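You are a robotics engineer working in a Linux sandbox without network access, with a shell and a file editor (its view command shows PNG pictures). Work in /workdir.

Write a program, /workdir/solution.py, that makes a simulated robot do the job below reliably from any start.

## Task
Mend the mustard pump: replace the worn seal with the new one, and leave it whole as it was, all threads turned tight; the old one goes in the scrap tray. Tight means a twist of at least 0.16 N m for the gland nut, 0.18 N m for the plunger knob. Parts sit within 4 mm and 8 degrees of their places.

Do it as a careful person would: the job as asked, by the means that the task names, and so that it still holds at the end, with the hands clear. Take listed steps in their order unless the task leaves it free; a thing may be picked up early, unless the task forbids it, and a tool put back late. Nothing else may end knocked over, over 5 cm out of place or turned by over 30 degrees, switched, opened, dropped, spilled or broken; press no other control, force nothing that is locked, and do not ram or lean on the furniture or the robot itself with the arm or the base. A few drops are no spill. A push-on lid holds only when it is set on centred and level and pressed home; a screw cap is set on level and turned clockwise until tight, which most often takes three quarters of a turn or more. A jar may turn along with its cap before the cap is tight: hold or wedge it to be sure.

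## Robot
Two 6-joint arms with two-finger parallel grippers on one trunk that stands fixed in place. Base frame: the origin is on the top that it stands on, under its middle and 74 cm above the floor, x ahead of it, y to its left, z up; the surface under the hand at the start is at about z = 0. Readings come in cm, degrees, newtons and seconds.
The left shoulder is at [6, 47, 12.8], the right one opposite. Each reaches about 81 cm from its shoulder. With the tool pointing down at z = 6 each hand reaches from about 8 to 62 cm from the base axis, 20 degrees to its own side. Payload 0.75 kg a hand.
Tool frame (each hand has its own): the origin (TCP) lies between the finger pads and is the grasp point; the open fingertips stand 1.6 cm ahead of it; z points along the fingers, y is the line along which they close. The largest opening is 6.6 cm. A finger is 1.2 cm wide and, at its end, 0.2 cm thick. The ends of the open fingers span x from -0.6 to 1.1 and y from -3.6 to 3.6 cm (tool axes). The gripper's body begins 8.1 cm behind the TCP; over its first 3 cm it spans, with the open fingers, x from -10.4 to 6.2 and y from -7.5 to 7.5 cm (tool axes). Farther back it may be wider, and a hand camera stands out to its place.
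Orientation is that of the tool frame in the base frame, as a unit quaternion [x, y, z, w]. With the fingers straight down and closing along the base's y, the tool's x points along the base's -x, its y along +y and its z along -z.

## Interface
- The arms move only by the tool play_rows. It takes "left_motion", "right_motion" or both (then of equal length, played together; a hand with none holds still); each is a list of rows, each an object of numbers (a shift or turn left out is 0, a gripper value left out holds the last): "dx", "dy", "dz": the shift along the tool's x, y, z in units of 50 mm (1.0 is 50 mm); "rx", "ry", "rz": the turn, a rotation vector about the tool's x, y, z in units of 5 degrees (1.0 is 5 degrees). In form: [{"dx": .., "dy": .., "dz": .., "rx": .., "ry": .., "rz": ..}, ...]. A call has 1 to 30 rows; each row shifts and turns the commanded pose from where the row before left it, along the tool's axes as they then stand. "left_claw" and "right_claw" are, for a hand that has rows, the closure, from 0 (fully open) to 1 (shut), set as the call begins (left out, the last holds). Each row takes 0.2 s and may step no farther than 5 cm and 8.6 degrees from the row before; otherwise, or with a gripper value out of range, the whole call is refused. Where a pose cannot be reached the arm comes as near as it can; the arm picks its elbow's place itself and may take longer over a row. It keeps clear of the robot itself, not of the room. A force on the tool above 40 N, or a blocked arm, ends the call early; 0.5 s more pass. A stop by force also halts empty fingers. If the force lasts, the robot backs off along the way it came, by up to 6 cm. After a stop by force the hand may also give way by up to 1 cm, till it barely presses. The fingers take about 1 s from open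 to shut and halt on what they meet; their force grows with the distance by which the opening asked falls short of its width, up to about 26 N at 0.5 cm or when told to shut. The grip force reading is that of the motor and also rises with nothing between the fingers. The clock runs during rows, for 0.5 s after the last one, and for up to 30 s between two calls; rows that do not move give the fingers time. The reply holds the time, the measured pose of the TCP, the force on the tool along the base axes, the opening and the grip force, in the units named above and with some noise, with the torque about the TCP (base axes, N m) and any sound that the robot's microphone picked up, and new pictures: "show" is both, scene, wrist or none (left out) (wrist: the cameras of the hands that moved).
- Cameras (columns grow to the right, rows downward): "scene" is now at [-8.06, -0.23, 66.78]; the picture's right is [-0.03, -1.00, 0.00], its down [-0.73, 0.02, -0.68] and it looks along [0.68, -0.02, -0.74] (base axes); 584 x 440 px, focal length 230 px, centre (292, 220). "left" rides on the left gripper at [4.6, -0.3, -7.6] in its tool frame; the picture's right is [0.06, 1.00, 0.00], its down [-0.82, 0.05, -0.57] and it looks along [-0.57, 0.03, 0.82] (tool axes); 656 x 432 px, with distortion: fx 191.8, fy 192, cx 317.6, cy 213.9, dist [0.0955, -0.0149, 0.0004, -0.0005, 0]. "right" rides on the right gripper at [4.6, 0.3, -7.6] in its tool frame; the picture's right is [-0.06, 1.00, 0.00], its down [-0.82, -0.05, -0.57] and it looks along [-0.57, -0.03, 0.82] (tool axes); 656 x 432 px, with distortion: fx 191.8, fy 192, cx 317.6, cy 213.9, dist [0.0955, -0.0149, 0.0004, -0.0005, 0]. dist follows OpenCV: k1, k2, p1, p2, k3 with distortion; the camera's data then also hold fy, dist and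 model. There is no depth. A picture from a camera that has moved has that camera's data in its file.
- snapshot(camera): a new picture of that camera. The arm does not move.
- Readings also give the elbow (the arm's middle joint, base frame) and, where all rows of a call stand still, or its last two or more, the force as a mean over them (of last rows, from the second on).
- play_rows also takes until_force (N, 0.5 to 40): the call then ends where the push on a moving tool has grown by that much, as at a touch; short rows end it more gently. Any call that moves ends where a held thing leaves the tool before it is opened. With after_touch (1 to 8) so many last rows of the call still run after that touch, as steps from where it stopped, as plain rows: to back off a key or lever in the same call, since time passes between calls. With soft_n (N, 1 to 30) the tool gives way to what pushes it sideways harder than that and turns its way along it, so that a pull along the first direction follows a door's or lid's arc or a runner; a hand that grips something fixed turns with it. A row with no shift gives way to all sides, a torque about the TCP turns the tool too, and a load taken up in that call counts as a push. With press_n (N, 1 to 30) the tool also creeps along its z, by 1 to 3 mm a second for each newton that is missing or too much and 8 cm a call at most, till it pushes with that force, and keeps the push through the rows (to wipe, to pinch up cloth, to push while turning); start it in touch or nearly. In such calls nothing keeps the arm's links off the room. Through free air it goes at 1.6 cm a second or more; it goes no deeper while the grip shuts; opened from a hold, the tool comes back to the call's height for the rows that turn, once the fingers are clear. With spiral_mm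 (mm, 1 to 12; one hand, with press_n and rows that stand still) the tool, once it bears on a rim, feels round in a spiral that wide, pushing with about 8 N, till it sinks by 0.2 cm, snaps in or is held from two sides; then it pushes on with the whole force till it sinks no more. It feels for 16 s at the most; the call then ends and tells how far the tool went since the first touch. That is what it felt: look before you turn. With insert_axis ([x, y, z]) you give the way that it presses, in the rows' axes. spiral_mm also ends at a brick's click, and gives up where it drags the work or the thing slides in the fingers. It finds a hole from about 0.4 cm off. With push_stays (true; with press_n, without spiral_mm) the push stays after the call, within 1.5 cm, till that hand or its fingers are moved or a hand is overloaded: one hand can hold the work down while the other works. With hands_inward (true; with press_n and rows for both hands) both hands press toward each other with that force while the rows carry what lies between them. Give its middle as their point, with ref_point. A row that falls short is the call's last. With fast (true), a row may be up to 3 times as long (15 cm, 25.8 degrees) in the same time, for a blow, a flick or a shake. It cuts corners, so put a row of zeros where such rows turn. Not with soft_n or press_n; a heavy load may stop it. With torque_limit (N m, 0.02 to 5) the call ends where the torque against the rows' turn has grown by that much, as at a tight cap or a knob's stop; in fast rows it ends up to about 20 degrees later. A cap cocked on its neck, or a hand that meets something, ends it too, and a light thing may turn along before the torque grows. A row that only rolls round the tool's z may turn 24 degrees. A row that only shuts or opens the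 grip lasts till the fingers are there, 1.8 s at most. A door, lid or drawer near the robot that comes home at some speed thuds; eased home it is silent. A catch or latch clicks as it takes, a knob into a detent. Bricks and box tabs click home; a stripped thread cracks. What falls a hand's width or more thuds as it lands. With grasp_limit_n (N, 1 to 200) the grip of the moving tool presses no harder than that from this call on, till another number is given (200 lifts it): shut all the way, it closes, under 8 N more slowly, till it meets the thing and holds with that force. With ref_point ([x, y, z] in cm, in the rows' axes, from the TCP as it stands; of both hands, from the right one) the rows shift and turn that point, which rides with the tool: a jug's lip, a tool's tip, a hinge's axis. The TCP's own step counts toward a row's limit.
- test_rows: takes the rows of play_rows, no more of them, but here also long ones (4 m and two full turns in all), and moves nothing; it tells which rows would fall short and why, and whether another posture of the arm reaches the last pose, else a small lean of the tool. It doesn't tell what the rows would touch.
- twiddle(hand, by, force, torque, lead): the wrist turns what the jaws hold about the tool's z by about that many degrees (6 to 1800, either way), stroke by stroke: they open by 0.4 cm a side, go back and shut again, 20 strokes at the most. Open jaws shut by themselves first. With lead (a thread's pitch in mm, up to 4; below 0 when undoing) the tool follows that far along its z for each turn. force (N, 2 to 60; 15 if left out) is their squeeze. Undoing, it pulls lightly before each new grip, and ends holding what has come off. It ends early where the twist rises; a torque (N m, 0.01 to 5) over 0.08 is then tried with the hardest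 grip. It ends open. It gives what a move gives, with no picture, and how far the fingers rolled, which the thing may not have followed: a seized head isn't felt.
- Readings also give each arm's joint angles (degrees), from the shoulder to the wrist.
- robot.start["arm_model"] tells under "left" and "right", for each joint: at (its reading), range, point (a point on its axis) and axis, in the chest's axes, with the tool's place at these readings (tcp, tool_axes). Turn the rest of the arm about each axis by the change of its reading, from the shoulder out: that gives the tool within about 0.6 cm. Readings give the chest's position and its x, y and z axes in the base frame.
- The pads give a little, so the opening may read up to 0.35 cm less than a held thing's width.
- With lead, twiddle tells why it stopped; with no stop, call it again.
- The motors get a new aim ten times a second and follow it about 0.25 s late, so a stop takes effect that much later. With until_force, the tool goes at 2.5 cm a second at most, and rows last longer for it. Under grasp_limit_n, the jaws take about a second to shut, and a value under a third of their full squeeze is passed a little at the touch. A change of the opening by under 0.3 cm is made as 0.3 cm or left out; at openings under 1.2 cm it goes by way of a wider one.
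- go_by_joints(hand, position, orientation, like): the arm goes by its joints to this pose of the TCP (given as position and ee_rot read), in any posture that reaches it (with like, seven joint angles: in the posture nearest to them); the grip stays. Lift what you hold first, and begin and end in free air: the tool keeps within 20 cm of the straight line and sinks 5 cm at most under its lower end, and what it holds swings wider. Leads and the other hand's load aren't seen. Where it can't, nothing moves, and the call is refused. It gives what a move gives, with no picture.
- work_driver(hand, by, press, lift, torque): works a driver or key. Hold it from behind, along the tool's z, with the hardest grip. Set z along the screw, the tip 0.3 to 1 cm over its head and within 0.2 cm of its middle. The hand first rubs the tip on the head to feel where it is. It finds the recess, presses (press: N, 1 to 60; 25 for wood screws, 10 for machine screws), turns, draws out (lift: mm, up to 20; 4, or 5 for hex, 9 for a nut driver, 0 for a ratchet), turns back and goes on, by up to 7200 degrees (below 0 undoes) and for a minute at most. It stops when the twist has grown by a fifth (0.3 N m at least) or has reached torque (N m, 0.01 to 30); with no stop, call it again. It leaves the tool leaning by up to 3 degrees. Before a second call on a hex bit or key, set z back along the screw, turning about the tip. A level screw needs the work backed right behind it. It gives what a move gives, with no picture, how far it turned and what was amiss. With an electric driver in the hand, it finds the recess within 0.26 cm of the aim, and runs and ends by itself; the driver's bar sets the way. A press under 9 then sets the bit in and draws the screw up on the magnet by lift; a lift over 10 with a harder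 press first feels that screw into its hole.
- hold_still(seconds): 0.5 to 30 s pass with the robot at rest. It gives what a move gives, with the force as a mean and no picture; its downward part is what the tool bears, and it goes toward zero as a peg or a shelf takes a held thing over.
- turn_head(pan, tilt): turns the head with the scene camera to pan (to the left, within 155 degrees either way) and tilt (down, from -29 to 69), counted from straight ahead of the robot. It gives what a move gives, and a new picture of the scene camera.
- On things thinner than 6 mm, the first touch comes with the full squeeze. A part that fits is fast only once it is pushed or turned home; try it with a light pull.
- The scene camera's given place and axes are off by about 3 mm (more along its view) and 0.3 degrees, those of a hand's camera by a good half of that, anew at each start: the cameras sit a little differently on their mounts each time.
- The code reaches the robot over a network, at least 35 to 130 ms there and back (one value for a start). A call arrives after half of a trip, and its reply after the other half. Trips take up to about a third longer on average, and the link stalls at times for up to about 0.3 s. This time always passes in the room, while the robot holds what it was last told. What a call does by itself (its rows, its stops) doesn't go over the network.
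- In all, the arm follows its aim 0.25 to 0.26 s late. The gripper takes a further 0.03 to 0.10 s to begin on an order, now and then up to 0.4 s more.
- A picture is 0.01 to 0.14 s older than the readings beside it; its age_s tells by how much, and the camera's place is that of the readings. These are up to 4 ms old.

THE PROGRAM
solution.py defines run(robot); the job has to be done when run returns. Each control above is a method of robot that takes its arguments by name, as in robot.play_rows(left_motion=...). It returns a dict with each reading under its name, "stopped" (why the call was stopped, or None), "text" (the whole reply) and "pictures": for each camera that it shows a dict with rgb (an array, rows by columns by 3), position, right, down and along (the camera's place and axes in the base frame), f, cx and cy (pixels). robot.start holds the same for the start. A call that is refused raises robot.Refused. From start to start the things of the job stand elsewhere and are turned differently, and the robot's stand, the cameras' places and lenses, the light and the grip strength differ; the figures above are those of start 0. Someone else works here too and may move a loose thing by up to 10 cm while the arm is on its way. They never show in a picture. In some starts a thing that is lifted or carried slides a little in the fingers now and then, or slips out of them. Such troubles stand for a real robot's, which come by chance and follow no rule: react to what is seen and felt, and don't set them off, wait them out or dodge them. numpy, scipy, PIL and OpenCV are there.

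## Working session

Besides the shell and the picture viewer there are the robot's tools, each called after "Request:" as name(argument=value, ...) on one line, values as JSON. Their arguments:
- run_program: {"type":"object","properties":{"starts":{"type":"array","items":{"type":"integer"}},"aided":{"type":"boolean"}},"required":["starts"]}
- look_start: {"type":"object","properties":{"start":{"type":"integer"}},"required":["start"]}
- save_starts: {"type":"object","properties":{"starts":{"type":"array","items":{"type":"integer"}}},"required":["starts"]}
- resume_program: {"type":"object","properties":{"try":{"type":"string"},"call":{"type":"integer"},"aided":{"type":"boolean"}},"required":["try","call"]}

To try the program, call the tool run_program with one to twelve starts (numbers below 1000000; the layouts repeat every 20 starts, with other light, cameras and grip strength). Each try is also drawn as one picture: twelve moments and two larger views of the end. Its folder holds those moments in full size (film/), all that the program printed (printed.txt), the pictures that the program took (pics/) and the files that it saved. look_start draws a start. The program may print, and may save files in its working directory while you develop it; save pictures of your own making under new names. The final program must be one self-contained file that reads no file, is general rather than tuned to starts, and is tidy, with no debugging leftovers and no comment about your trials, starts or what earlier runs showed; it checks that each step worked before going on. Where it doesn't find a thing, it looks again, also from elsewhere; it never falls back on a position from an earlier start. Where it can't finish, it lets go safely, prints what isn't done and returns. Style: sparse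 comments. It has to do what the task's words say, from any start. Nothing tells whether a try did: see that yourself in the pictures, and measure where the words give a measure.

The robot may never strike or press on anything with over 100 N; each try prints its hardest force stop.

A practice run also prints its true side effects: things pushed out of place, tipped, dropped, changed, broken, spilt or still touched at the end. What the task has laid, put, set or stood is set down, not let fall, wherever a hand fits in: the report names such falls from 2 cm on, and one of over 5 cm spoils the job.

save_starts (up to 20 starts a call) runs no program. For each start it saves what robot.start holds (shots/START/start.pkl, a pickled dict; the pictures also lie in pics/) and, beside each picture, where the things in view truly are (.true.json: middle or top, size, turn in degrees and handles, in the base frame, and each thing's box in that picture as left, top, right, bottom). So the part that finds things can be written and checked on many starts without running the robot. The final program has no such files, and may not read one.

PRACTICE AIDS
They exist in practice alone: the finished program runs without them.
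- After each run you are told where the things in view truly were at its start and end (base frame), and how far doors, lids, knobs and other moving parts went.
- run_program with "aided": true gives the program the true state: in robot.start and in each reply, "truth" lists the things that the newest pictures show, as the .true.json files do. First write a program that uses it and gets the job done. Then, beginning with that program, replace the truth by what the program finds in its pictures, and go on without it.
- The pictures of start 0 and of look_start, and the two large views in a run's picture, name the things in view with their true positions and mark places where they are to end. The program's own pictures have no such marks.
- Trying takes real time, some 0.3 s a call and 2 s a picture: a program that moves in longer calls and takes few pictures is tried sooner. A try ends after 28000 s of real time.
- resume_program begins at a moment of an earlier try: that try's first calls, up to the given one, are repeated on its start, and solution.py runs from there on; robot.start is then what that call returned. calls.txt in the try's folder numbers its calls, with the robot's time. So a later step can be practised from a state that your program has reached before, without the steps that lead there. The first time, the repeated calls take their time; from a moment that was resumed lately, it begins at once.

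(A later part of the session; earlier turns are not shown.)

View /tmp/m.png

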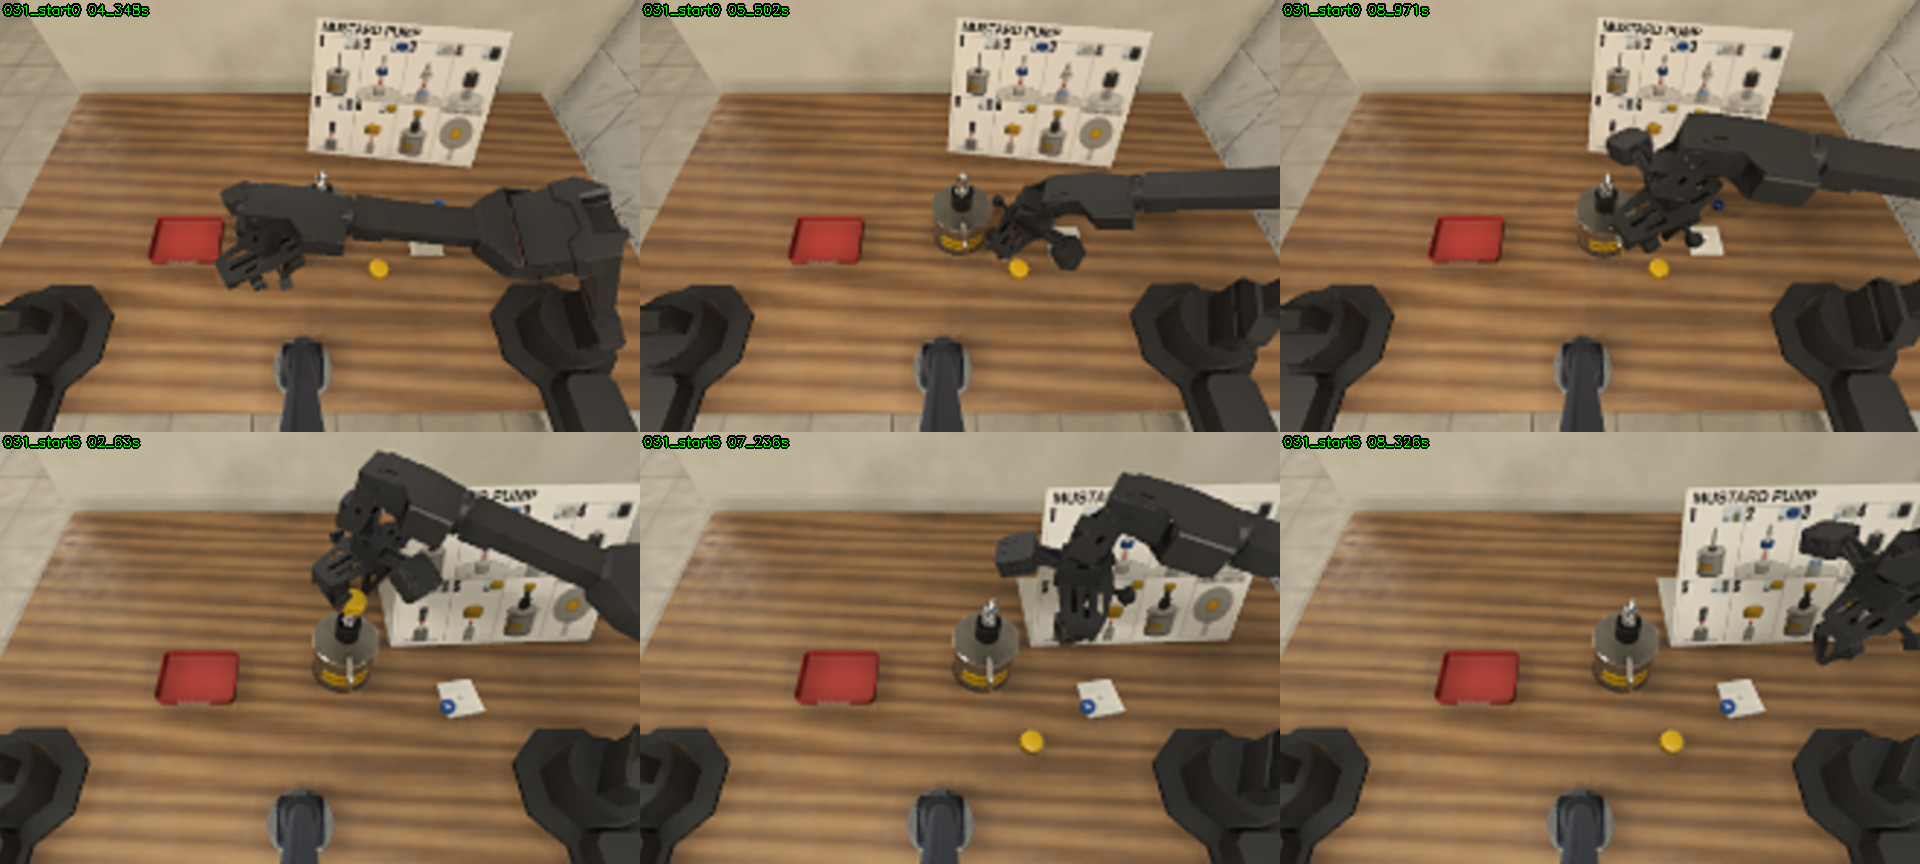

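```bash
cd /workdir && wc -l src/*.py dev/*.py && cat src/a_vision.py
```

```text
   318 src/a_vision.py
   266 src/b_hand.py
    91 src/c_parts.py
   122 src/d_table.py
   600 src/e_job.py
    37 dev/ba.py
    57 dev/ba2.py
   122 dev/base.py
    46 dev/dbg.py
    26 dev/e1.py
    21 dev/e2.py
    19 dev/e3.py
    21 dev/e4.py
    18 dev/e5.py
    51 dev/e6.py
    13 dev/e7.py
    26 dev/e8.py
    41 dev/fing.py
   158 dev/fit.py
    24 dev/kin.py
    16 dev/mont.py
    17 dev/off.py
     6 dev/sub.py
    71 dev/trace.py
    20 dev/vis.py
    45 dev/x0.py
     9 dev/x1.py
    21 dev/x2.py
    39 dev/x3.py
     6 dev/x4.py
    17 dev/y1.py
    14 dev/y2.py
    26 dev/y3.py
    40 dev/y4.py
    38 dev/y5.py
  2462 total
"""Replaces the worn seal of the mustard pump. Lengths are in cm, angles in degrees."""
import cv2
import numpy as np
from scipy.ndimage import distance_transform_edt, map_coordinates
from scipy.spatial.transform import Rotation

UP = np.array([0., 0., 1.])
FLAT = np.array([1., 1., 0.])
CELL = .5
GROUND = np.stack(np.meshgrid(np.arange(-15, 75, CELL), np.arange(-70, 70, CELL), 0., indexing='ij'), -1)[:, :, 0]


def unit(v):
    return v / (np.linalg.norm(v, axis=-1, keepdims=True) + 1e-12)


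def rot(v):
    return cv2.Rodrigues(np.radians(np.asarray(v, float)))[0]


def rotvec(R):
    return Rotation.from_matrix(R).as_rotvec(degrees=True)


def angle(a, b):
    return float(np.degrees(np.arccos(np.clip(a @ b, -1, 1))))


def basis(axis, toward):
    e = unit(toward - axis * (axis @ toward))
    return np.stack([e, np.cross(axis, e), axis], 1)


def heading(degrees):
    return rot(degrees * UP)[:, 0]


def rims(r, z0, z1, foot, axis=UP, n=16):
    """Points on the two rims of a cylinder."""
    th = np.arange(n) * 2 * np.pi / n
    P = np.concatenate([np.c_[r * np.cos(th), r * np.sin(th), np.full(n, z)] for z in (z0, z1)])
    return foot + P @ basis(axis, np.array([.6, .7, .1])).T


def refine(residual, x, sigma, weight, scale, rounds=3):
    """Robust Gauss-Newton with a zero-mean prior on x."""
    for _ in range(rounds):
        r = residual(x)
        J = np.stack([(residual(x + 1e-4 * e) - r) / 1e-4 for e in np.eye(len(x))], 1)
        Jw = J.T * (weight / (1 + (r / scale) ** 2))
        x = x - np.linalg.solve(Jw @ J + np.diag(sigma ** -2.), Jw @ r + x / sigma ** 2)
    return x


class Shape:
    """A round part: solids (r, z0, z1) and the edges (arc, r, z, channel) that it shows, true to within rough."""

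    def __init__(self, solids, edges, rough=0.):
        self.solids, self.edges, self.rough = solids, edges, rough
        self.radius = max(s[0] for s in solids)
        self.height = max(s[2] for s in solids)


class View:
    """A picture and its camera."""

    def __init__(self, pic, R=None, t=None):
        self.rgb = pic['rgb'].astype(np.float32)
        if R is None:
            u, _, v = np.linalg.svd(np.stack([pic['right'], pic['down'], pic['along']], 1))
            R, t = u @ v, np.array(pic['position'], float)
        self.R, self.t = R, t
        self.K = np.array([[pic['f'], 0, pic['cx']], [0, pic.get('fy', pic['f']), pic['cy']], [0, 0, 1.]])
        self.dist = np.array(pic.get('dist', [0.] * 5), float)
        self.h, self.w = self.rgb.shape[:2]
        self.free = np.ones((self.h, self.w), bool)
        self.cache = {}

    def pixels(self, Q):
        z = np.maximum(Q[..., 2], .5)
        x, y = Q[..., 0] / z, Q[..., 1] / z
        k1, k2, p1, p2, _ = self.dist
        r2 = np.minimum(x * x + y * y, 4.5)
        g = 1 + k1 * r2 + k2 * r2 * r2
        x, y = x * g + 2 * p1 * x * y + p2 * (r2 + 2 * x * x), y * g + p1 * (r2 + 2 * y * y) + 2 * p2 * x * y
        return np.stack([self.K[0, 0] * x + self.K[0, 2], self.K[1, 1] * y + self.K[1, 2]], -1)

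    def project(self, P):
        return self.pixels((np.asarray(P, float) - self.t) @ self.R)

    def rays(self, uv):
        uv = np.asarray(uv, float).reshape(-1, 1, 2)
        n = cv2.undistortPointsIter(uv, self.K, self.dist, None, None, (3, 30, 1e-6))[:, 0]
        return unit(np.c_[n, np.ones(len(n))]) @ self.R.T

    def on_plane(self, uv, z):
        d = self.rays(uv)
        return self.t + d * ((z - self.t[2]) / np.minimum(d[:, 2:], -1e-3))

    def sees(self, uv):
        u, v = np.round(uv).astype(int).T
        inside = (u > 4) & (u < self.w - 5) & (v > 4) & (v < self.h - 5)
        return inside & self.free[np.clip(v, 0, self.h - 1), np.clip(u, 0, self.w - 1)]

    def values(self, image, P):
        """What an image of this view holds at those of these points that are in sight."""
        uv = self.project(P)
        u, v = uv[self.sees(uv)].round().astype(int).T
        return image[v, u]

    def hull(self, P):
        return cv2.convexHull(np.clip(self.project(P), -2000, 2000).round().astype(np.int32))

    def shadow(self, bodies, margin=0):
        """The pixels that these convex bodies cover."""
        out = np.zeros((self.h, self.w), np.uint8)
        for P in bodies:
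            if ((P - self.t) @ self.R[:, 2]).max() > 1:
                cv2.fillConvexPoly(out, self.hull(P), 1)
        return cv2.dilate(out, np.ones((2 * margin + 1,) * 2, np.uint8)) > 0

    def mask(self, colour):
        if 'tints' not in self.cache:
            r, g, b = cv2.split(np.log(cv2.GaussianBlur(self.rgb, (0, 0), .8) + 8))
            tints = np.stack([r - g, g - b, (r + g + b) / 3], -1)
            top = self.values(tints, GROUND[30:140:3, 60:220:3].reshape(-1, 3))
            top = top[(top[:, 0] > .1) & (abs(top[:, 1] - top[:, 0] - .15) < .25)]
            wood = np.median(top[top[:, :2].sum(1) >= np.median(top[:, :2].sum(1))], 0)
            wood = np.median(top[abs(top - wood)[:, :2].sum(1) < .15], 0)
            self.cache['tints'] = cv2.split(tints - wood)
        return COLOURS[colour](*self.cache['tints']) & self.free

    def channel(self, name):
        if name not in self.cache:
            r, g, b = cv2.split(cv2.GaussianBlur(self.rgb, (0, 0), .6))
            self.cache[name] = CHANNELS[name](r, g, b)
        return self.cache[name]


def closed(image, size):
    return cv2.morphologyEx(image, cv2.MORPH_CLOSE, cv2.getStructuringElement(cv2.MORPH_ELLIPSE, (size, size)))


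def texture(level):
    """High where fine bright and dark lines lie close together."""
    return closed(np.minimum(closed(level, 5) + closed(-level, 5), .3), 9)


# Each channel is higher on its part than around it; a step of 1 is a faint edge.
CHANNELS = {
    'yellow': lambda r, g, b: (np.minimum(r, g) - b) / 10,
    'grey': lambda r, g, b: 20 * (b - r) / ((r + g + b) / 3 + 30),
    'dark': lambda r, g, b: -(r + g + b) / 24,
    'black': lambda r, g, b: CHANNELS['dark'](r, g, b) + .6 * CHANNELS['grey'](r, g, b),
    'white': lambda r, g, b: (b - .4 * r) / 7,
    'blue': lambda r, g, b: (b - r) / 8,
    'ochre': lambda r, g, b: 20 * (2 * np.log(g + 8) - np.log(r + 8) - np.log(b + 8)),
    'coil': lambda r, g, b: 12 * texture(np.log((r + g + b) / 3 + 25)) + .6 * closed(CHANNELS['grey'](r, g, b), 7),
}

# Colours by their log red/green, log green/blue and log brightness, each less that of the table top.
COLOURS = {
    'wood': lambda a, b, v: (abs(a) < .09) & (abs(b) < .15) & (a + b > -.17),
    'red': lambda a, b, v: (a > .25) & (a - b > .3),
    'yellow': lambda a, b, v: (b > .5) & (a < .15),
    'ochre': lambda a, b, v: (b - 1.5 * a > .17) & (b > .08) & (b < .55),
    'blue': lambda a, b, v: a + b < -.95,
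    'white': lambda a, b, v: (a + b < -.2) & (a + b > -.9) & (v > 0),
    'black': lambda a, b, v: (a + b < -.2) & (a + b > -.9) & (v < -.1) | (v < -1.2),
    'steel': lambda a, b, v: (a + b < -.17) & (a + b > -.9) & (v > -.55),
    'grey': lambda a, b, v: (a + b < -.17) & (a + b > -.9),
    'coil': lambda a, b, v: (closed(-a - b, 7) > .15 - .07 * (texture(v) > .14)) & (a + b > -.9) & (v > -1.2),
}


def hidden(P, eye, solids):
    out = np.zeros(len(P), bool)
    D = eye - P + [0, 0, 1e-9]
    nearest = -(P[:, :2] * D[:, :2]).sum(1) / ((D[:, :2] ** 2).sum(1) + 1e-9)
    for r, z0, z1 in solids:
        ta, tb = (z0 - P[:, 2]) / D[:, 2], (z1 - P[:, 2]) / D[:, 2]
        lo, hi = np.maximum(np.minimum(ta, tb), 0), np.minimum(np.maximum(ta, tb), 1)
        t = np.clip(nearest, lo, np.maximum(hi, lo))
        out |= (hi > lo) & (np.linalg.norm(P[:, :2] + t[:, None] * D[:, :2], axis=1) < r)
    return out


def outline(edge, eye, focal):
    """Points, tangents and outward normals of an edge, for an eye in the x-z plane."""
    arc, r, z = edge[:3]
    limb = np.arccos(min(r / (eye[0] + 1e-9), 1))
    if arc in ('top', 'bottom'):
        arc = 'far' if (eye[2] > z) == (arc == 'top') else 'near'
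    if arc == 'side':
        n = max(2, int((z[1] - z[0]) * 3)) if limb > .3 else 0
        zs, th = np.tile(np.linspace(z[0], z[1], n + 2)[1:-1], 2), np.repeat([limb, -limb], n)
        T = np.tile(UP, (2 * n, 1))
    else:
        n = int(np.clip(1.8 * r * focal / np.hypot(eye[0], eye[2] - z), 20, 120))
        th = (np.arange(n) + .5) / n * 2 * np.pi - np.pi
        lo, hi = {'far': (limb, 4), 'back': (1.9, 4), 'near': (0, limb), 'all': (0, 4)}[arc]
        th = th[(abs(th) > lo) & (abs(th) < hi)]
        zs, T = th * 0 + z, np.stack([-np.sin(th), np.cos(th), th * 0], 1)
    N = np.stack([np.cos(th), np.sin(th), th * 0], 1)
    return N * r + zs[:, None] * UP, T, N


def edge_points(view, shapes, foot, axis, levels, blockers):
    B = basis(axis, view.t - foot)
    eye, groups = (view.t - foot) @ B, []
    for i, (shape, h) in enumerate(zip(shapes, levels)):
        own = [(r - .06, z0 + .03, z1 - .03) for r, z0, z1 in shape.solids]
        above = [(r + .12, z0 + k + .03, z1 + k + .1) for other, k in zip(shapes[i + 1:], levels[i + 1:])
                 for r, z0, z1 in other.solids]
        for edge in shape.edges:
            P, T, N = outline(edge, eye - h * UP, view.K[0, 0])
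            W = foot + (P + h * UP) @ B.T
            uv = view.project(W)
            n = unit(view.project(W + .01 * T @ B.T) - uv)[:, ::-1] * [1, -1]
            n *= np.sign(((view.project(W + .01 * N @ B.T) - uv) * n).sum(1))[:, None]
            ok = view.sees(uv) & ~hidden(P, eye - h * UP, own) & ~hidden(P + h * UP, eye, above)
            if edge[0] == 'top':
                ok &= ~hidden(P, 2 * P - eye + h * UP, own)
            for other, c, a in blockers:
                C = basis(a, view.t - c)
                ok &= ~hidden((W - c) @ C, (view.t - c) @ C, [(r + .2, z0 - .15, z1 + .15) for r, z0, z1 in other.solids])
            if ok.any():
                groups.append(dict(part=np.full(ok.sum(), i), channel=edge[3], P=P[ok], uv=uv[ok], n=n[ok]))
    return B, groups


def find_edges(view, channel, uv, n, reach):
    """Offset along each normal at which the channel falls most, and a weight for it."""
    t = np.arange(-reach - 1, reach + 1.01, .5)
    profile = 0
    for side in (-1, 0, 1):
        q = uv[:, None] + n[:, None] * t[:, None] + side * n[:, None, ::-1] * [1, -1]
        profile = profile + map_coordinates(view.channel(channel), [q[..., 1], q[..., 0]], order=1, mode='nearest') / 3
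    G, t = profile[:, :-4] - profile[:, 4:], t[2:-2]
    peak = (G[:, 1:-1] >= G[:, :-2]) & (G[:, 1:-1] > G[:, 2:])
    score = np.where(peak, G[:, 1:-1] * (1 - .5 * (t[1:-1] / reach) ** 2), 0)
    k, i = score.argmax(1) + 1, np.arange(len(uv))
    before, top, after = G[i, k - 1], G[i, k], G[i, k + 1]
    offset = t[k] + .5 * np.clip(.5 * (before - after) / np.minimum(before - 2 * top + after, -1e-6), -1, 1)
    return offset, np.where(score.max(1) > 0, np.clip(top - .6, 0, 1), 0)


def best_shift(view, groups, reach):
    d = np.arange(-reach, reach + 1)
    score = np.zeros((len(d), len(d)))
    for g in groups:
        gy, gx = np.gradient(cv2.GaussianBlur(view.channel(g['channel']), (0, 0), 1.5))
        u, v = g['uv'].round().astype(int).T[:, :, None, None]
        u, v = np.clip(u + d, 0, view.w - 1), np.clip(v + d[:, None], 0, view.h - 1)
        fall = -(gx[v, u] * g['n'][:, 0, None, None] + gy[v, u] * g['n'][:, 1, None, None])
        score += (np.clip(fall, -.3, 1) * view.free[v, u]).sum(0)
    row, col = np.unravel_index(score.argmax(), score.shape)
    return np.array([d[col], d[row]], float)


def patches(view, mask, shape, z):
    """Middles, taken at height z, of the patches that are about as large as the shape would be there."""
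    mask = cv2.morphologyEx(mask.astype(np.uint8), cv2.MORPH_CLOSE, np.ones((3, 3), np.uint8))
    _, _, stats, middles = cv2.connectedComponentsWithStats(mask)
    found = []
    for area, uv in zip(stats[1:, 4], middles[1:]):
        if area > 5 and view.rays(uv)[0, 2] < -.2:
            p = view.on_plane(uv, z)[0]
            size = area / (cv2.contourArea(view.hull(rims(shape.radius, -shape.height / 2, shape.height / 2, p))) + 1)
            if .12 < size < 2.2:
                found.append((abs(np.log(size)), p))
    return [p for _, p in sorted(found, key=lambda f: f[0])]


class Fit:
    """Pose of coaxial shapes in a view, from a guess and how far off it may be."""

    def __init__(self, view, shapes, foot, axis, levels=(0,), shift=.5, tilt=2., slide=0., search=0, blockers=()):
        count, levels = len(shapes), np.array(levels, float)
        sigma = np.r_[np.ones(3) * shift, [np.radians(tilt)] * 2, np.ones(count) * slide] + 1e-5
        pivot, across = levels.mean() + shapes[-1].height / 2, basis(axis, view.t - foot)[:, :2]

        def pose(x):
            a = unit(axis + across @ x[3:5])
            return foot + pivot * (axis - a) + x[:3], a, levels + x[5:]

        def residual(x):
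            c, a, h = pose(x)
            return ((view.project(c + (P + h[part, None] * UP) @ basis(a, B[:, 0]).T) - found) * n).sum(1)

        x, slack = np.zeros(5 + count), max(1, shapes[0].rough * view.K[0, 0] / np.linalg.norm(view.t - foot))
        self.view, self.foot, self.axis, self.levels = view, foot, axis, levels
        self.share, self.count = np.zeros(count), np.zeros(count, int)
        for reach in (0,) * bool(search) + (6, 4, 2.5, 2, 2):
            B, groups = edge_points(view, shapes, *pose(x), blockers)
            if not groups:
                return
            P, uv, n, part = (np.concatenate([g[k] for g in groups]) for k in ('P', 'uv', 'n', 'part'))
            if reach:
                reach = max(reach, round(1.5 * slack))
                offset, weight = np.hstack([find_edges(view, g['channel'], g['uv'], g['n'], reach) for g in groups])
                found = uv + n * offset[:, None]
                x = refine(residual, x, sigma, weight * 1.5, reach / 4)
            else:
                shifts = [best_shift(view, [g for g in groups if g['part'][0] == i], search) for i in range(count)]
                found = uv + np.array(shifts)[part]
                x = refine(residual, x, sigma, np.full(len(P), .03), 8)
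        self.foot, self.axis, self.levels = pose(x)
        good = (weight > .3) & (abs(residual(x)) < slack)
        self.count = np.bincount(part[good], minlength=count)
        self.share = self.count / np.maximum(np.bincount(part, minlength=count), 1)
        self.points = (P + self.levels[part, None] * UP)[good], found[good], n[good]
        self.uv, self.good = uv, good

    def at(self, height):
        return self.foot + height * self.axis
```

```bash
cd /workdir && cat src/b_hand.py
```

```text
JOINTS = [0, 1, 3, 4, 5, 6]
PLAY = np.array([.17, .85, .45, .22, .3, .3])  # how far friction leaves each joint behind its aim
RUN_UP = np.array([.3, .7, .9, .35, .5, 0])  # and how far each has to go to get over it
OPEN = 6.6
TIP = 1.65
FINGER_EDGE = np.array([[1.507, 1.635, -1.5], [.928, .014, 1.712], [-.08, -.01, 1.646], [-1.762, .454, -3.]])
FINGER_HULL = np.r_[FINGER_EDGE, [[2., 3.2, -4.], [2.2, 4.5, -6.], [-2.6, .7, -5.5], [-2.6, 4.5, -5.5]]]
KEYS = ('dx', 'dy', 'dz', 'rx', 'ry', 'rz')
STILL = np.zeros((1, 6))


class Trouble(Exception):
    pass


def lattice(*spans, step):
    """Points on the faces of a box."""
    P = np.stack(np.meshgrid(*(np.linspace(a, b, int((b - a) / step) + 2) for a, b in spans)), -1).reshape(-1, 3)
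    return P[((P == P.min(0)) | (P == P.max(0))).any(1)]


FINGER = np.r_[lattice((-.3, 1.), (0, .3), (.6, TIP), step=1.2), lattice((-1.2, 1.4), (0, 1.2), (-1.2, -.4), step=1.4),
               lattice((-2, 1.8), (.4, 2.6), (-3.4, -2.4), step=1.5), lattice((-2.6, 2.2), (.7, 4.2), (-7, -4.6), step=1.8)]
BODY = np.r_[lattice((-10.4, 6.2), (-7.5, 7.5), (-10.5, -8.1), step=2.5), lattice((-5, 6), (-5, 5), (-24, -13), step=4)]


class Hand:
    """One arm. Its poses are those of a model that is corrected by what its camera sees."""

    def __init__(self, robot, side):
        self.robot, self.side, self.sign = robot, side, 1 if side == 'left' else -1
        model, chest = robot.start['arm_model'][side], np.array([0, 0, robot.start['chest position'][2]])
        self.q0, self.range = np.array(model['at'])[JOINTS], np.array(model['range'], float)[JOINTS]
        self.range[4, 0] = 10  # keeps the wrist from flipping
        self.points, self.axes = np.array(model['point'])[JOINTS] + chest, unit(np.array(model['axis'])[JOINTS])
        self.base = self.points[0] * FLAT
        self.p0 = np.array(model['tcp']) + chest
        self.R0 = Rotation.from_matrix(np.array(model['tool_axes']).T).as_matrix()
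        self.mount = np.array([4.66, -.28 * self.sign, -7.57])
        self.mount_R = Rotation.from_euler('zyx', (90 - 4.2 * self.sign, -35, -2.42 * self.sign), degrees=True).as_matrix()
        self.fix = np.zeros(12)  # joint offsets, shift and turn of the camera
        self.sag = np.zeros(6)
        self.load, self.grip = None, None
        self.take(robot.start)
        self.along = -UP
        self.drop_aim()

    def chain(self, q):
        R, t, points, axes = np.eye(3), np.zeros(3), [], []
        for point, axis, turn in zip(self.points, self.axes, q - self.q0):
            points.append(R @ point + t)
            axes.append(R @ axis)
            Q = rot(axis * turn)
            t, R = t + R @ (point - Q @ point), R @ Q
        return R @ self.p0 + t, R @ self.R0, np.array(points), np.array(axes)

    def pose(self, q):
        return self.chain(q + self.fix[:6])[:2]

    def jacobian(self, q):
        p, R, points, axes = self.chain(q)
        return p, R, np.vstack([np.radians(np.cross(axes, p - points).T), axes.T])

    def solve(self, p, along, roll, q):
        """Joint angles near q that put the TCP at p with the fingers pointing along; None if out of reach."""
        q = np.r_[q[:5], roll]
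        for _ in range(20):
            at, R, J = self.jacobian(q + self.fix[:6])
            e = np.r_[p - at, R[:, :2].T @ np.degrees(np.cross(R[:, 2], along))]
            if abs(e).max() < 3e-3:
                return q
            J = np.vstack([J[:3], R[:, :2].T @ J[3:]])[:, :5]
            step = np.linalg.solve(J.T @ J + 1e-4 * np.eye(5), J.T @ e)
            q[:5] += step * min(1, 25 / abs(step).max())
            q[:5] = np.clip(q[:5], self.range[:5, 0] + 3, self.range[:5, 1] - 2)
        return None

    def posture(self, p, along=-UP, roll=0.):
        out = p - self.base
        yaw = self.q0[0] + self.axes[0, 2] * np.degrees(np.arctan2(out[1], out[0]) - self.heading())
        return self.solve(p, along, roll, np.array([yaw, 20, 95, 0, 70, 0]))

    def heading(self):
        out = self.points[4] - self.base
        return np.arctan2(out[1], out[0])

    def rolled(self, q, x):
        """q with the roll that brings the tool's x nearest to x."""
        R = self.pose(q)[1]
        roll = (q[5] - self.sign * np.degrees(np.arctan2(R[:, 1] @ x, R[:, 0] @ x)) + 180) % 360 - 180
        return np.r_[q[:5], np.clip(roll, -170, 170)]

    def placed(self, p, R, near=None):
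        """Posture with the TCP at p and these tool axes; None if out of reach."""
        q = self.posture(p, R[:, 2]) if near is None else self.solve(p, R[:, 2], near[5], near)
        return None if q is None else self.rolled(q, R[:, 0])

    def take(self, reply):
        self.reply = reply
        q = np.array(reply[self.side + '_joint angles'])[JOINTS]
        p, R, J = self.jacobian(q)
        read = Rotation.from_quat(reply[self.side + '_ee_rot']).as_matrix()
        Jw = J.T * np.array([100, 100, 100, 15, 15, 15.]) ** 2
        e = np.r_[reply[self.side + '_position'] - p, rotvec(read @ R.T)]
        self.q = q + np.linalg.solve(Jw @ J + 900 * np.eye(6), Jw @ e)
        self.p, self.R = self.pose(self.q)
        self.width, self.twist = reply[self.side + '_grip_width'], reply[self.side + '_torque'][2]
        return reply

    def drop_aim(self):
        self.lag = np.zeros(6)
        self.aim = self.chain(self.q + self.sag)[:2]

    def play(self, rows, width=None, **options):
        """Plays rows of shifts (cm) and turns (degrees) along the tool's axes."""
        options[self.side + '_motion'] = [dict(zip(KEYS, (np.array(row) / 5).tolist())) for row in rows]
        if width is not None:
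            options[self.side + '_claw'] = float(np.clip(1 - width / OPEN, 0, 1))
        reply = self.take(self.robot.play_rows(**options))
        for row in rows:
            p, R = self.aim
            self.aim = p + R @ row[:3], R @ rot(row[3:])
        if reply['stopped'] or 'spiral_mm' in options:
            self.drop_aim()
        if self.grip and self.width < .72 * self.grip:
            raise Trouble(f'the {self.load.name} slipped from the fingers')
        if reply['stopped'] and not {'torque_limit', 'spiral_mm'} & set(options):
            raise Trouble(f'the {self.side} arm was stopped: {reply["stopped"]}')
        return reply

    def follow(self, path, touching=False):
        """Plays a joint path, aiming ahead of each joint by its friction."""
        lag, anchor, (p, R), rows = self.lag, self.q, self.aim, []
        for q in path:
            moves = abs(q - anchor) > .3 * PLAY
            lag, anchor = np.where(moves, PLAY * np.sign(q - anchor), lag), np.where(moves, q, anchor)
            p1, R1 = self.chain(q + lag + self.sag)[:2]
            for left in range(int(max(np.linalg.norm(p1 - p) / 4.8, np.linalg.norm(rotvec(R.T @ R1)) / 8.4)) + 1, 0, -1):
                rows.append(np.r_[R.T @ (p1 - p), rotvec(R.T @ R1)] / left)
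                p, R = p + R @ rows[-1][:3], R @ rot(rows[-1][3:])
        self.along = self.pose(path[-1])[1][:, 2]
        for i in range(0, len(rows), 30):
            self.play(rows[i:i + 30])
        behind = path[-1] + lag - self.q
        self.lag = np.clip(behind, -1.5 * PLAY, 1.5 * PLAY)
        if not touching:
            self.sag = self.sag + behind - self.lag

    def line(self, q, end, step=3.):
        """Joint path from q to end, with the TCP on a straight line if that is within reach."""
        (p0, R0), (p1, R1) = self.pose(q), self.pose(end)
        swing = abs(end[5] - q[5]) + abs(end[0] - q[0]) + angle(R0[:, 2], R1[:, 2])
        n, path = int(max(np.linalg.norm(p1 - p0) / step, swing / 7)) + 1, [q]
        for t in np.arange(1, n + 1) / n:
            along = unit(R0[:, 2] * (1 - t) + R1[:, 2] * t)
            path.append(self.solve(p0 + (p1 - p0) * t, along, q[5] + (end[5] - q[5]) * t, path[-1]))
            if path[-1] is None or abs(path[-1] - path[-2]).max() > 20:
                return list(np.linspace(q, end, max(n, int(abs(end - q).max() / 6) + 1) + 1)[1:])
        return path[1:]

    def reach(self, p, R=None):
        """Posture at p with these tool axes, or with the present ones."""
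        q = self.placed(p, np.c_[self.R[:, :2], self.along] if R is None else R, self.q)
        if q is None:
            raise Trouble(f'the {self.side} hand does not reach {np.round(p, 1)}')
        return q

    def move(self, p, R=None, step=3., touching=False):
        self.follow(self.line(self.q, self.reach(p, R), step), touching)

    def settle(self, p, across, deep=.26):
        """Comes up to p from behind, correcting the aim each time, as sticking joints ignore small steps."""
        end = self.reach(p)
        back = self.reach(p - .6 * self.along) - end
        way = np.where([0, 1, 1, 0, 1, 0] * back > 0, -1, 1)
        start = end - way * np.maximum(abs(back), RUN_UP)
        path = self.line(self.q, start, 1.5)
        for gain in (1, .6, .6, .6, .6):
            e = self.R.T @ (p - self.p)
            if np.hypot(*e[:2]) < across and abs(e[2]) < deep:
                break
            self.follow(path + [start, (start + end) / 2, end], True)
            self.sag, self.lag, path = self.sag + gain * (end - self.q), way * PLAY, [start]

    def relax(self, down=0.):
        """Aims where the hand is, so that it pulls on nothing."""
        (p, R), (p1, R1) = self.aim, self.chain(self.q + self.sag)[:2]
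        self.lag = np.zeros(6)
        self.play([np.r_[R.T @ (p1 - down * UP - p), rotvec(R.T @ R1)] / 2] * 2)

    def feel(self):
        """Presses down and circles until what it holds sinks no more."""
        self.play(STILL, press_n=5, spiral_mm=3, insert_axis=(-UP @ self.aim[1]).tolist())

    def spin(self, roll):
        """Rolls the wrist alone."""
        turn = (roll - self.q[5]) * -self.sign
        n = int(abs(turn) // 23) + 1
        self.play([[0, 0, 0, 0, 0, turn / n]] * n)

    def shut(self, force):
        self.play(STILL, 0, grasp_limit_n=force)

    def open(self, width):
        self.load, self.grip = None, None
        self.play(STILL, width)

    def load_pose(self):
        return self.p + self.R @ self.load.held[0], self.R @ self.load.held[1]

    def outline(self, width):
        """Points on the hand and on what it holds, in the tool frame."""
        finger = FINGER + [0, width / 2, 0]
        held = [self.load.points(*self.load.held)] if self.load else []
        return np.concatenate([finger, finger * [1, -1, 1], BODY] + held)

    def camera(self, q, fix):
        p, R = self.chain(q + fix[:6])[:2]
        return R @ self.mount_R @ rot(fix[9:12]), p + R @ (self.mount + fix[6:9])

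    def look(self):
        reply = self.play(STILL, show='wrist')
        view = View(reply['pictures'][self.side], *self.camera(self.q, self.fix))
        fingers = [self.p + ((FINGER_HULL + [0, self.width / 2, 0]) * [1, side, 1]) @ self.R.T for side in (-1, 1)]
        view.q, view.free = self.q, ~view.shadow(fingers, 3)
        return view

    def find_mount(self, reply):
        """Finds how the camera sits on the hand from the outline of the open fingers."""
        view = View(reply['pictures'][self.side], self.mount_R, self.mount)
        P, T = [], []
        for side in (-1, 1):
            corners = (FINGER_EDGE + [0, OPEN / 2, 0]) * [1, side, 1]
            for a, b, n in zip(corners, corners[1:], (16, 8, 20)):
                P.append(np.linspace(a, b, n + 4)[2:-2])
                T.append(np.tile(side * (b - a), (n, 1)))
        P, T, x = np.concatenate(P), np.concatenate(T), np.zeros(3)
        for reach in (12, 10, 8, 6, 4, 3, 2, 2):
            uv = view.project(P - x)
            n = unit(view.project(P + .001 * T - x) - uv)[:, ::-1] * [-1, 1]
            offset, weight = find_edges(view, 'dark', uv, n, reach)
            x = refine(lambda x: ((view.project(P - x) - uv) * n).sum(1) - offset, x, np.full(3, .25), weight, reach / 4, 2)
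        found = np.mean((abs(offset) < .7) & (weight > .3)) > .6
        self.mount = self.mount + x * found
        return found

    def calibrate(self, fits, foot):
        """Corrects the arm model so that the upright pump stands in one place in all these views."""
        def residual(x):
            out, c = [], foot + np.r_[x[12:], 0]
            for fit in fits:
                (R, t), (P, uv, n) = self.camera(fit.view.q, x), fit.points
                out.append(((fit.view.pixels((c + P @ basis(UP, t - c).T - t) @ R) - uv) * n).sum(1))
            return np.concatenate(out)

        sigma = np.array([1.2, .8, 1.2, 2, 2, 2, .03, .03, .05, .25, .25, .25, .5, .5])
        x = refine(residual, np.zeros(14), sigma, .3, 30)
        x = refine(residual, x, sigma, .3, 1)
        self.misfit = np.mean(abs(residual(x)) > 1.5)
        if self.misfit > .15:
            raise Trouble('the views of the pump do not agree')
        self.fix = x[:12]
        self.p, self.R = self.pose(self.q)
        return foot + np.r_[x[12:], 0]
```

```bash
cd /workdir && cat src/c_parts.py src/d_table.py
```

```text
LID_Z, ROD_TOP = 10.4, 20.8
JAR = Shape([(5.7, 0, 10)], [('near', 5.7, 0, 'dark')])
LID = Shape([(6, -.5, 0)], [('far', 6, 0, 'grey')])
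NUT_TOP = Shape([(2.15, 0, 4.)], [('all', 2.14, 4., 'dark')])
KNOB_TOP = Shape([(2.05, 0, 1.7), (1.89, 1.7, 2.02)],
                 [('back', 1.89, 2.02, 'yellow'), ('far', 2.05, 1.7, 'yellow'), ('near', 2.05, .04, 'yellow'),
                  ('side', 2.05, (0, 1.7), 'yellow')])
KNOB = Shape([(2.05, 0, 1.48), (1.8, 1.48, 1.9)],
             [('top', 1.8, 1.9, 'yellow'), ('top', 2.05, 1.48, 'yellow'), ('bottom', 2.05, 0, 'yellow'),
              ('side', 2.05, (0, 1.48), 'yellow')], .07)


def cylinder(r, h, channel, rough=.07):
    return Shape([(r, 0, h)], [('top', r, h, channel), ('bottom', r, 0, channel), ('side', r, (0, h), channel)], rough)


class Part:
    """A part of the pump, whose foot belongs at the height seat."""
    pitch, force = 0., 10

    def __init__(self, name, shape, colour, seat):
        self.name, self.shape, self.colour, self.seat, self.free = name, shape, colour, seat, seat
        self.radius, self.height, self.width = shape.radius, shape.height, 2 * shape.radius - .07
        self.hold = 2.6 if self.height > 3 else 1.9  # height of the TCP above its foot
        self.level = seat  # None while it is off the pump
        self.centre, self.axis = None, UP  # where it was last seen off the pump
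        self.held = None  # its centre and axis in the tool frame

    def points(self, centre, axis, margin=0.):
        return rims(self.radius + margin, -self.height / 2 - margin, self.height / 2 + margin, centre, axis)

    def rise(self, axis):
        """Height of its centre above what it rests on."""
        return self.height / 2 * abs(axis[2]) + self.radius * np.hypot(axis[0], axis[1])

    def slant(self, axis):
        """The lean of the tool that stands it upright, if its axis in the tool frame is this."""
        return (np.degrees(np.arctan2(axis[0], -axis[2])) + 90) % 180 - 90

    def way_up(self, view, centre, axis):
        return axis if axis[2] >= 0 else -axis

    def fit(self, view, centre, axis, **options):
        """Its centre and axis from a guess at them, and the share of its outline that is seen there."""
        fit = Fit(view, [self.shape], centre - axis * self.height / 2, axis, **options)
        return fit.at(self.height / 2), fit.axis, fit.share[0] * min(1, fit.count[0] / 15)

    def locate(self, view, near, floor):
        """Finds how it stands or lies near a place; False if it is not there."""
        patch = view.mask(self.colour) & view.shadow([rims(self.radius + 2, -2, 2, near)])

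        def rest(axis, search):
            centre, lying = view.on_plane(view.project(near), floor + self.rise(axis))[0], abs(axis[2]) < .1
            centre, axis, share = self.fit(view, centre, axis, shift=np.array([.6, .6, .1]), tilt=6 if lying else .5, search=search)
            body = view.shadow([self.points(centre, axis)]) & view.free
            overlap = (body & patch).sum() / ((body | patch).sum() + 1)
            score = (share + overlap - .05 * lying) * (share > .42 and overlap > .2)
            return score, centre, unit(axis * FLAT) if lying else UP * np.sign(axis[2])

        poses = [rest(self.axis, 12)]
        for search, enough in ((12, 1.5), (30, 1.2)):
            if max(pose[0] for pose in poses) < enough:
                poses += [rest(axis, search) for axis in [UP, -UP] + [heading(turn) for turn in range(0, 360, 24)]]
        score, centre, axis = max(poses, key=lambda pose: pose[0])
        self.score = score
        if score:
            self.centre, self.axis = centre, self.way_up(view, centre, axis if axis @ self.axis > -.5 else -axis)
        return score > 0


class Screwed(Part):
    """A part that comes off its thread at the height free; bore is the radius of the hole in its foot."""
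    force = 20

    def __init__(self, name, shape, colour, seat, free, pitch, tight, bore, from_above):
        super().__init__(name, shape, colour, seat)
        self.free, self.pitch, self.tight, self.bore, self.from_above = free, pitch, tight, bore, from_above

    def slant(self, axis):
        return np.degrees(np.arctan2(axis[0], -axis[2]))

    def way_up(self, view, centre, axis):
        """Tells top from foot by the dark bore, if an end faces the camera."""
        out = axis * np.sign(axis @ (view.t - centre))
        end = centre + out * self.height / 2
        inner, outer = (view.values(view.rgb.sum(2), np.concatenate([rims(r, 0, 0, end, out) for r in radii]))
                        for radii in (self.bore * np.array([.55, .7, .85]), self.bore + np.array([.25, .35])))
        if angle(out, unit(view.t - end)) > 55 or min(len(inner), len(outer)) < 30:
            return axis
        self.ratio = np.percentile(inner, 25) / np.median(outer)
        return -out if np.percentile(inner, 25) < .7 * np.median(outer) else out
def disc(r):
    return cv2.getStructuringElement(cv2.MORPH_ELLIPSE, (2 * int(r / CELL) + 1,) * 2)


def distance(cells):
    return CELL * (distance_transform_edt(~cells) - distance_transform_edt(cells))


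def sample(field, P):
    return map_coordinates(field, ((np.atleast_2d(P) - GROUND[0, 0])[:, :2] / CELL).T, order=1, mode='nearest')


def from_above(view, mask, z=0.):
    return cv2.remap(mask.astype(np.uint8), view.project(GROUND + z * UP).astype(np.float32), None, cv2.INTER_NEAREST)


def beside(across, above):
    """Distance from an upright body, from the distances to its side and to its top."""
    return np.hypot(np.maximum(across, 0), np.maximum(above, 0)) + np.minimum(np.maximum(across, above), 0)


class Plate:
    """A flat oblong thing on the table."""

    def __init__(self, colour, length, width, top):
        self.colour, self.size, self.top = colour, np.array([length, width]), top
        self.middle, self.axes = np.full(3, 1e3), np.eye(3)

    def find(self, view):
        _, labels, stats, _ = cv2.connectedComponentsWithStats(view.mask(self.colour).astype(np.uint8))
        for i in np.argsort(-stats[1:, 4])[:20] + 1:
            P = view.on_plane(np.argwhere(labels == i)[:, ::-1], .8 * self.top)[:, :2].astype(np.float32)
            middle, sides, turn = cv2.minAreaRect(P)
            oblong = cv2.contourArea(cv2.convexHull(P)) > .85 * np.prod(sides)
            if oblong and (abs(np.sort(sides)[::-1] / self.size - 1) < .2).all():
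                self.middle, self.axes = np.r_[middle, 0], rot((turn + 90 * (sides[0] < sides[1])) * UP)
                return True
        return False

    def inside(self, P):
        return (self.size / 2 - abs((P - self.middle) @ self.axes)[..., :2]).min(-1)


class Table:
    """What stands on the table and where there is room."""

    def __init__(self):
        self.pump, self.spout, self.tall, self.bare = None, None, None, None
        self.tray, self.board = Plate('red', 15, 11, 2.5), Plate('white', 7, 7, .8)

    def pump_bodies(self):
        bodies = [rims(6.3, 0, LID_Z + .3, self.pump), rims(2.5, LID_Z, ROD_TOP + 1.6, self.pump)]
        if self.spout is not None:
            bodies.append(rims(1, 4, 11.3, self.pump + 12 * UP, self.spout))
        return bodies

    def find_pump(self, view):
        """Finds the pump by its lid, a grey disc with bare table around it."""
        inner, outer = disc(5.5).astype(np.float32), disc(8.5) - np.pad(disc(6.5), int(2 / CELL)).astype(np.float32)
        steel = from_above(view, view.mask('steel'), LID_Z).astype(np.float32)
        wood = from_above(view, view.mask('wood'), LID_Z).astype(np.float32)
        score = cv2.filter2D(steel, -1, inner / inner.sum()) * cv2.filter2D(wood, -1, outer / outer.sum())
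        score *= (GROUND[..., 0] > 8) & (abs(GROUND[..., 1]) < 40)
        foot = GROUND[np.unravel_index(score.argmax(), score.shape)]
        if score.max() < .3:
            return False
        self.pump = Fit(view, [JAR, LID], foot, UP, [0, LID_Z], np.array([.7, .7, .1]), .1).foot * FLAT
        return True

    def find_spout(self, views):
        turns = np.radians(np.arange(0, 360, 2))
        ways = np.c_[np.cos(turns), np.sin(turns), 0 * turns]
        score = np.zeros(len(ways))
        for view in views:
            for r in (6.5, 7.5, 8.5, 9.5):
                for side, weight in ((0, 2), (1, -1), (-1, -1)):
                    uv = view.project(self.pump + r * ways + side * np.cross(UP, ways) + 12.6 * UP)
                    u, v = np.clip(uv.round().astype(int), 0, [view.w - 1, view.h - 1]).T
                    score += weight * np.where(view.sees(uv), view.mask('grey')[v, u], .5)
        self.spout = ways[score.argmax()]

    def map(self, view):
        """Whatever is not bare table is taken to be tall if it is large."""
        wood, red = from_above(view, view.mask('wood')), from_above(view, view.mask('red'))
        behind = from_above(view, view.shadow(self.pump_bodies(), 1))
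        taken = 1 - cv2.morphologyEx(wood, cv2.MORPH_CLOSE, disc(.5))
        other = cv2.morphologyEx(taken & ~behind & ~cv2.dilate(red, disc(2)) & 1, cv2.MORPH_CLOSE, disc(1))
        tall = (cv2.dilate(cv2.morphologyEx(other, cv2.MORPH_OPEN, disc(4.5)), disc(3)) & other) > 0
        self.tall, self.bare = distance(tall), distance((taken | behind) > 0)

    def floor(self, p):
        if np.linalg.norm((p - self.pump) * FLAT) < 5.7:
            return LID_Z
        return .4 if self.tray.inside(p) > 0 else self.board.top * (self.board.inside(p) > 0)

    def shows_tray(self, view, p):
        """Whether the tray's floor is seen on all sides of p."""
        red = view.values(view.mask('red'), rims(2.3, .4, .4, p * FLAT))
        return len(red) > 6 and red.mean() > .6

    def clearance(self, P, parts=()):
        """Distance of each point from the nearest thing."""
        Q, z = P - self.pump, P[:, 2]
        r = np.hypot(Q[:, 0], Q[:, 1])
        gaps = [beside(sample(self.tall, P), z - 27), beside(r - 6, z - LID_Z), beside(r - 1.6, z - 12.7),
                beside(r - .6, z - ROD_TOP), beside(abs(self.tray.inside(P) - .3) - .3, z - self.tray.top),
                beside(-self.board.inside(P), z - self.board.top),
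                beside(np.linalg.norm((P - self.board.middle) * FLAT, axis=1) - .4, z - 1.6)]
        if self.spout is None:
            gaps.append(beside(r - 11, z - 13.2))
        else:
            gaps.append(beside(np.linalg.norm(Q * FLAT - np.clip(Q @ self.spout, 4, 10.2)[:, None] * self.spout, axis=1) - .6,
                               np.maximum(z - 13.2, 8.5 - z)))
        for part in parts:
            if part.level is not None:
                gaps.append(beside(r - part.radius, z - part.level - part.height))
            elif part.centre is not None:
                reach = np.hypot(part.radius, part.height / 2)
                gaps.append(np.linalg.norm(P - part.centre, axis=1) - reach)
        return np.min(gaps, 0)
```

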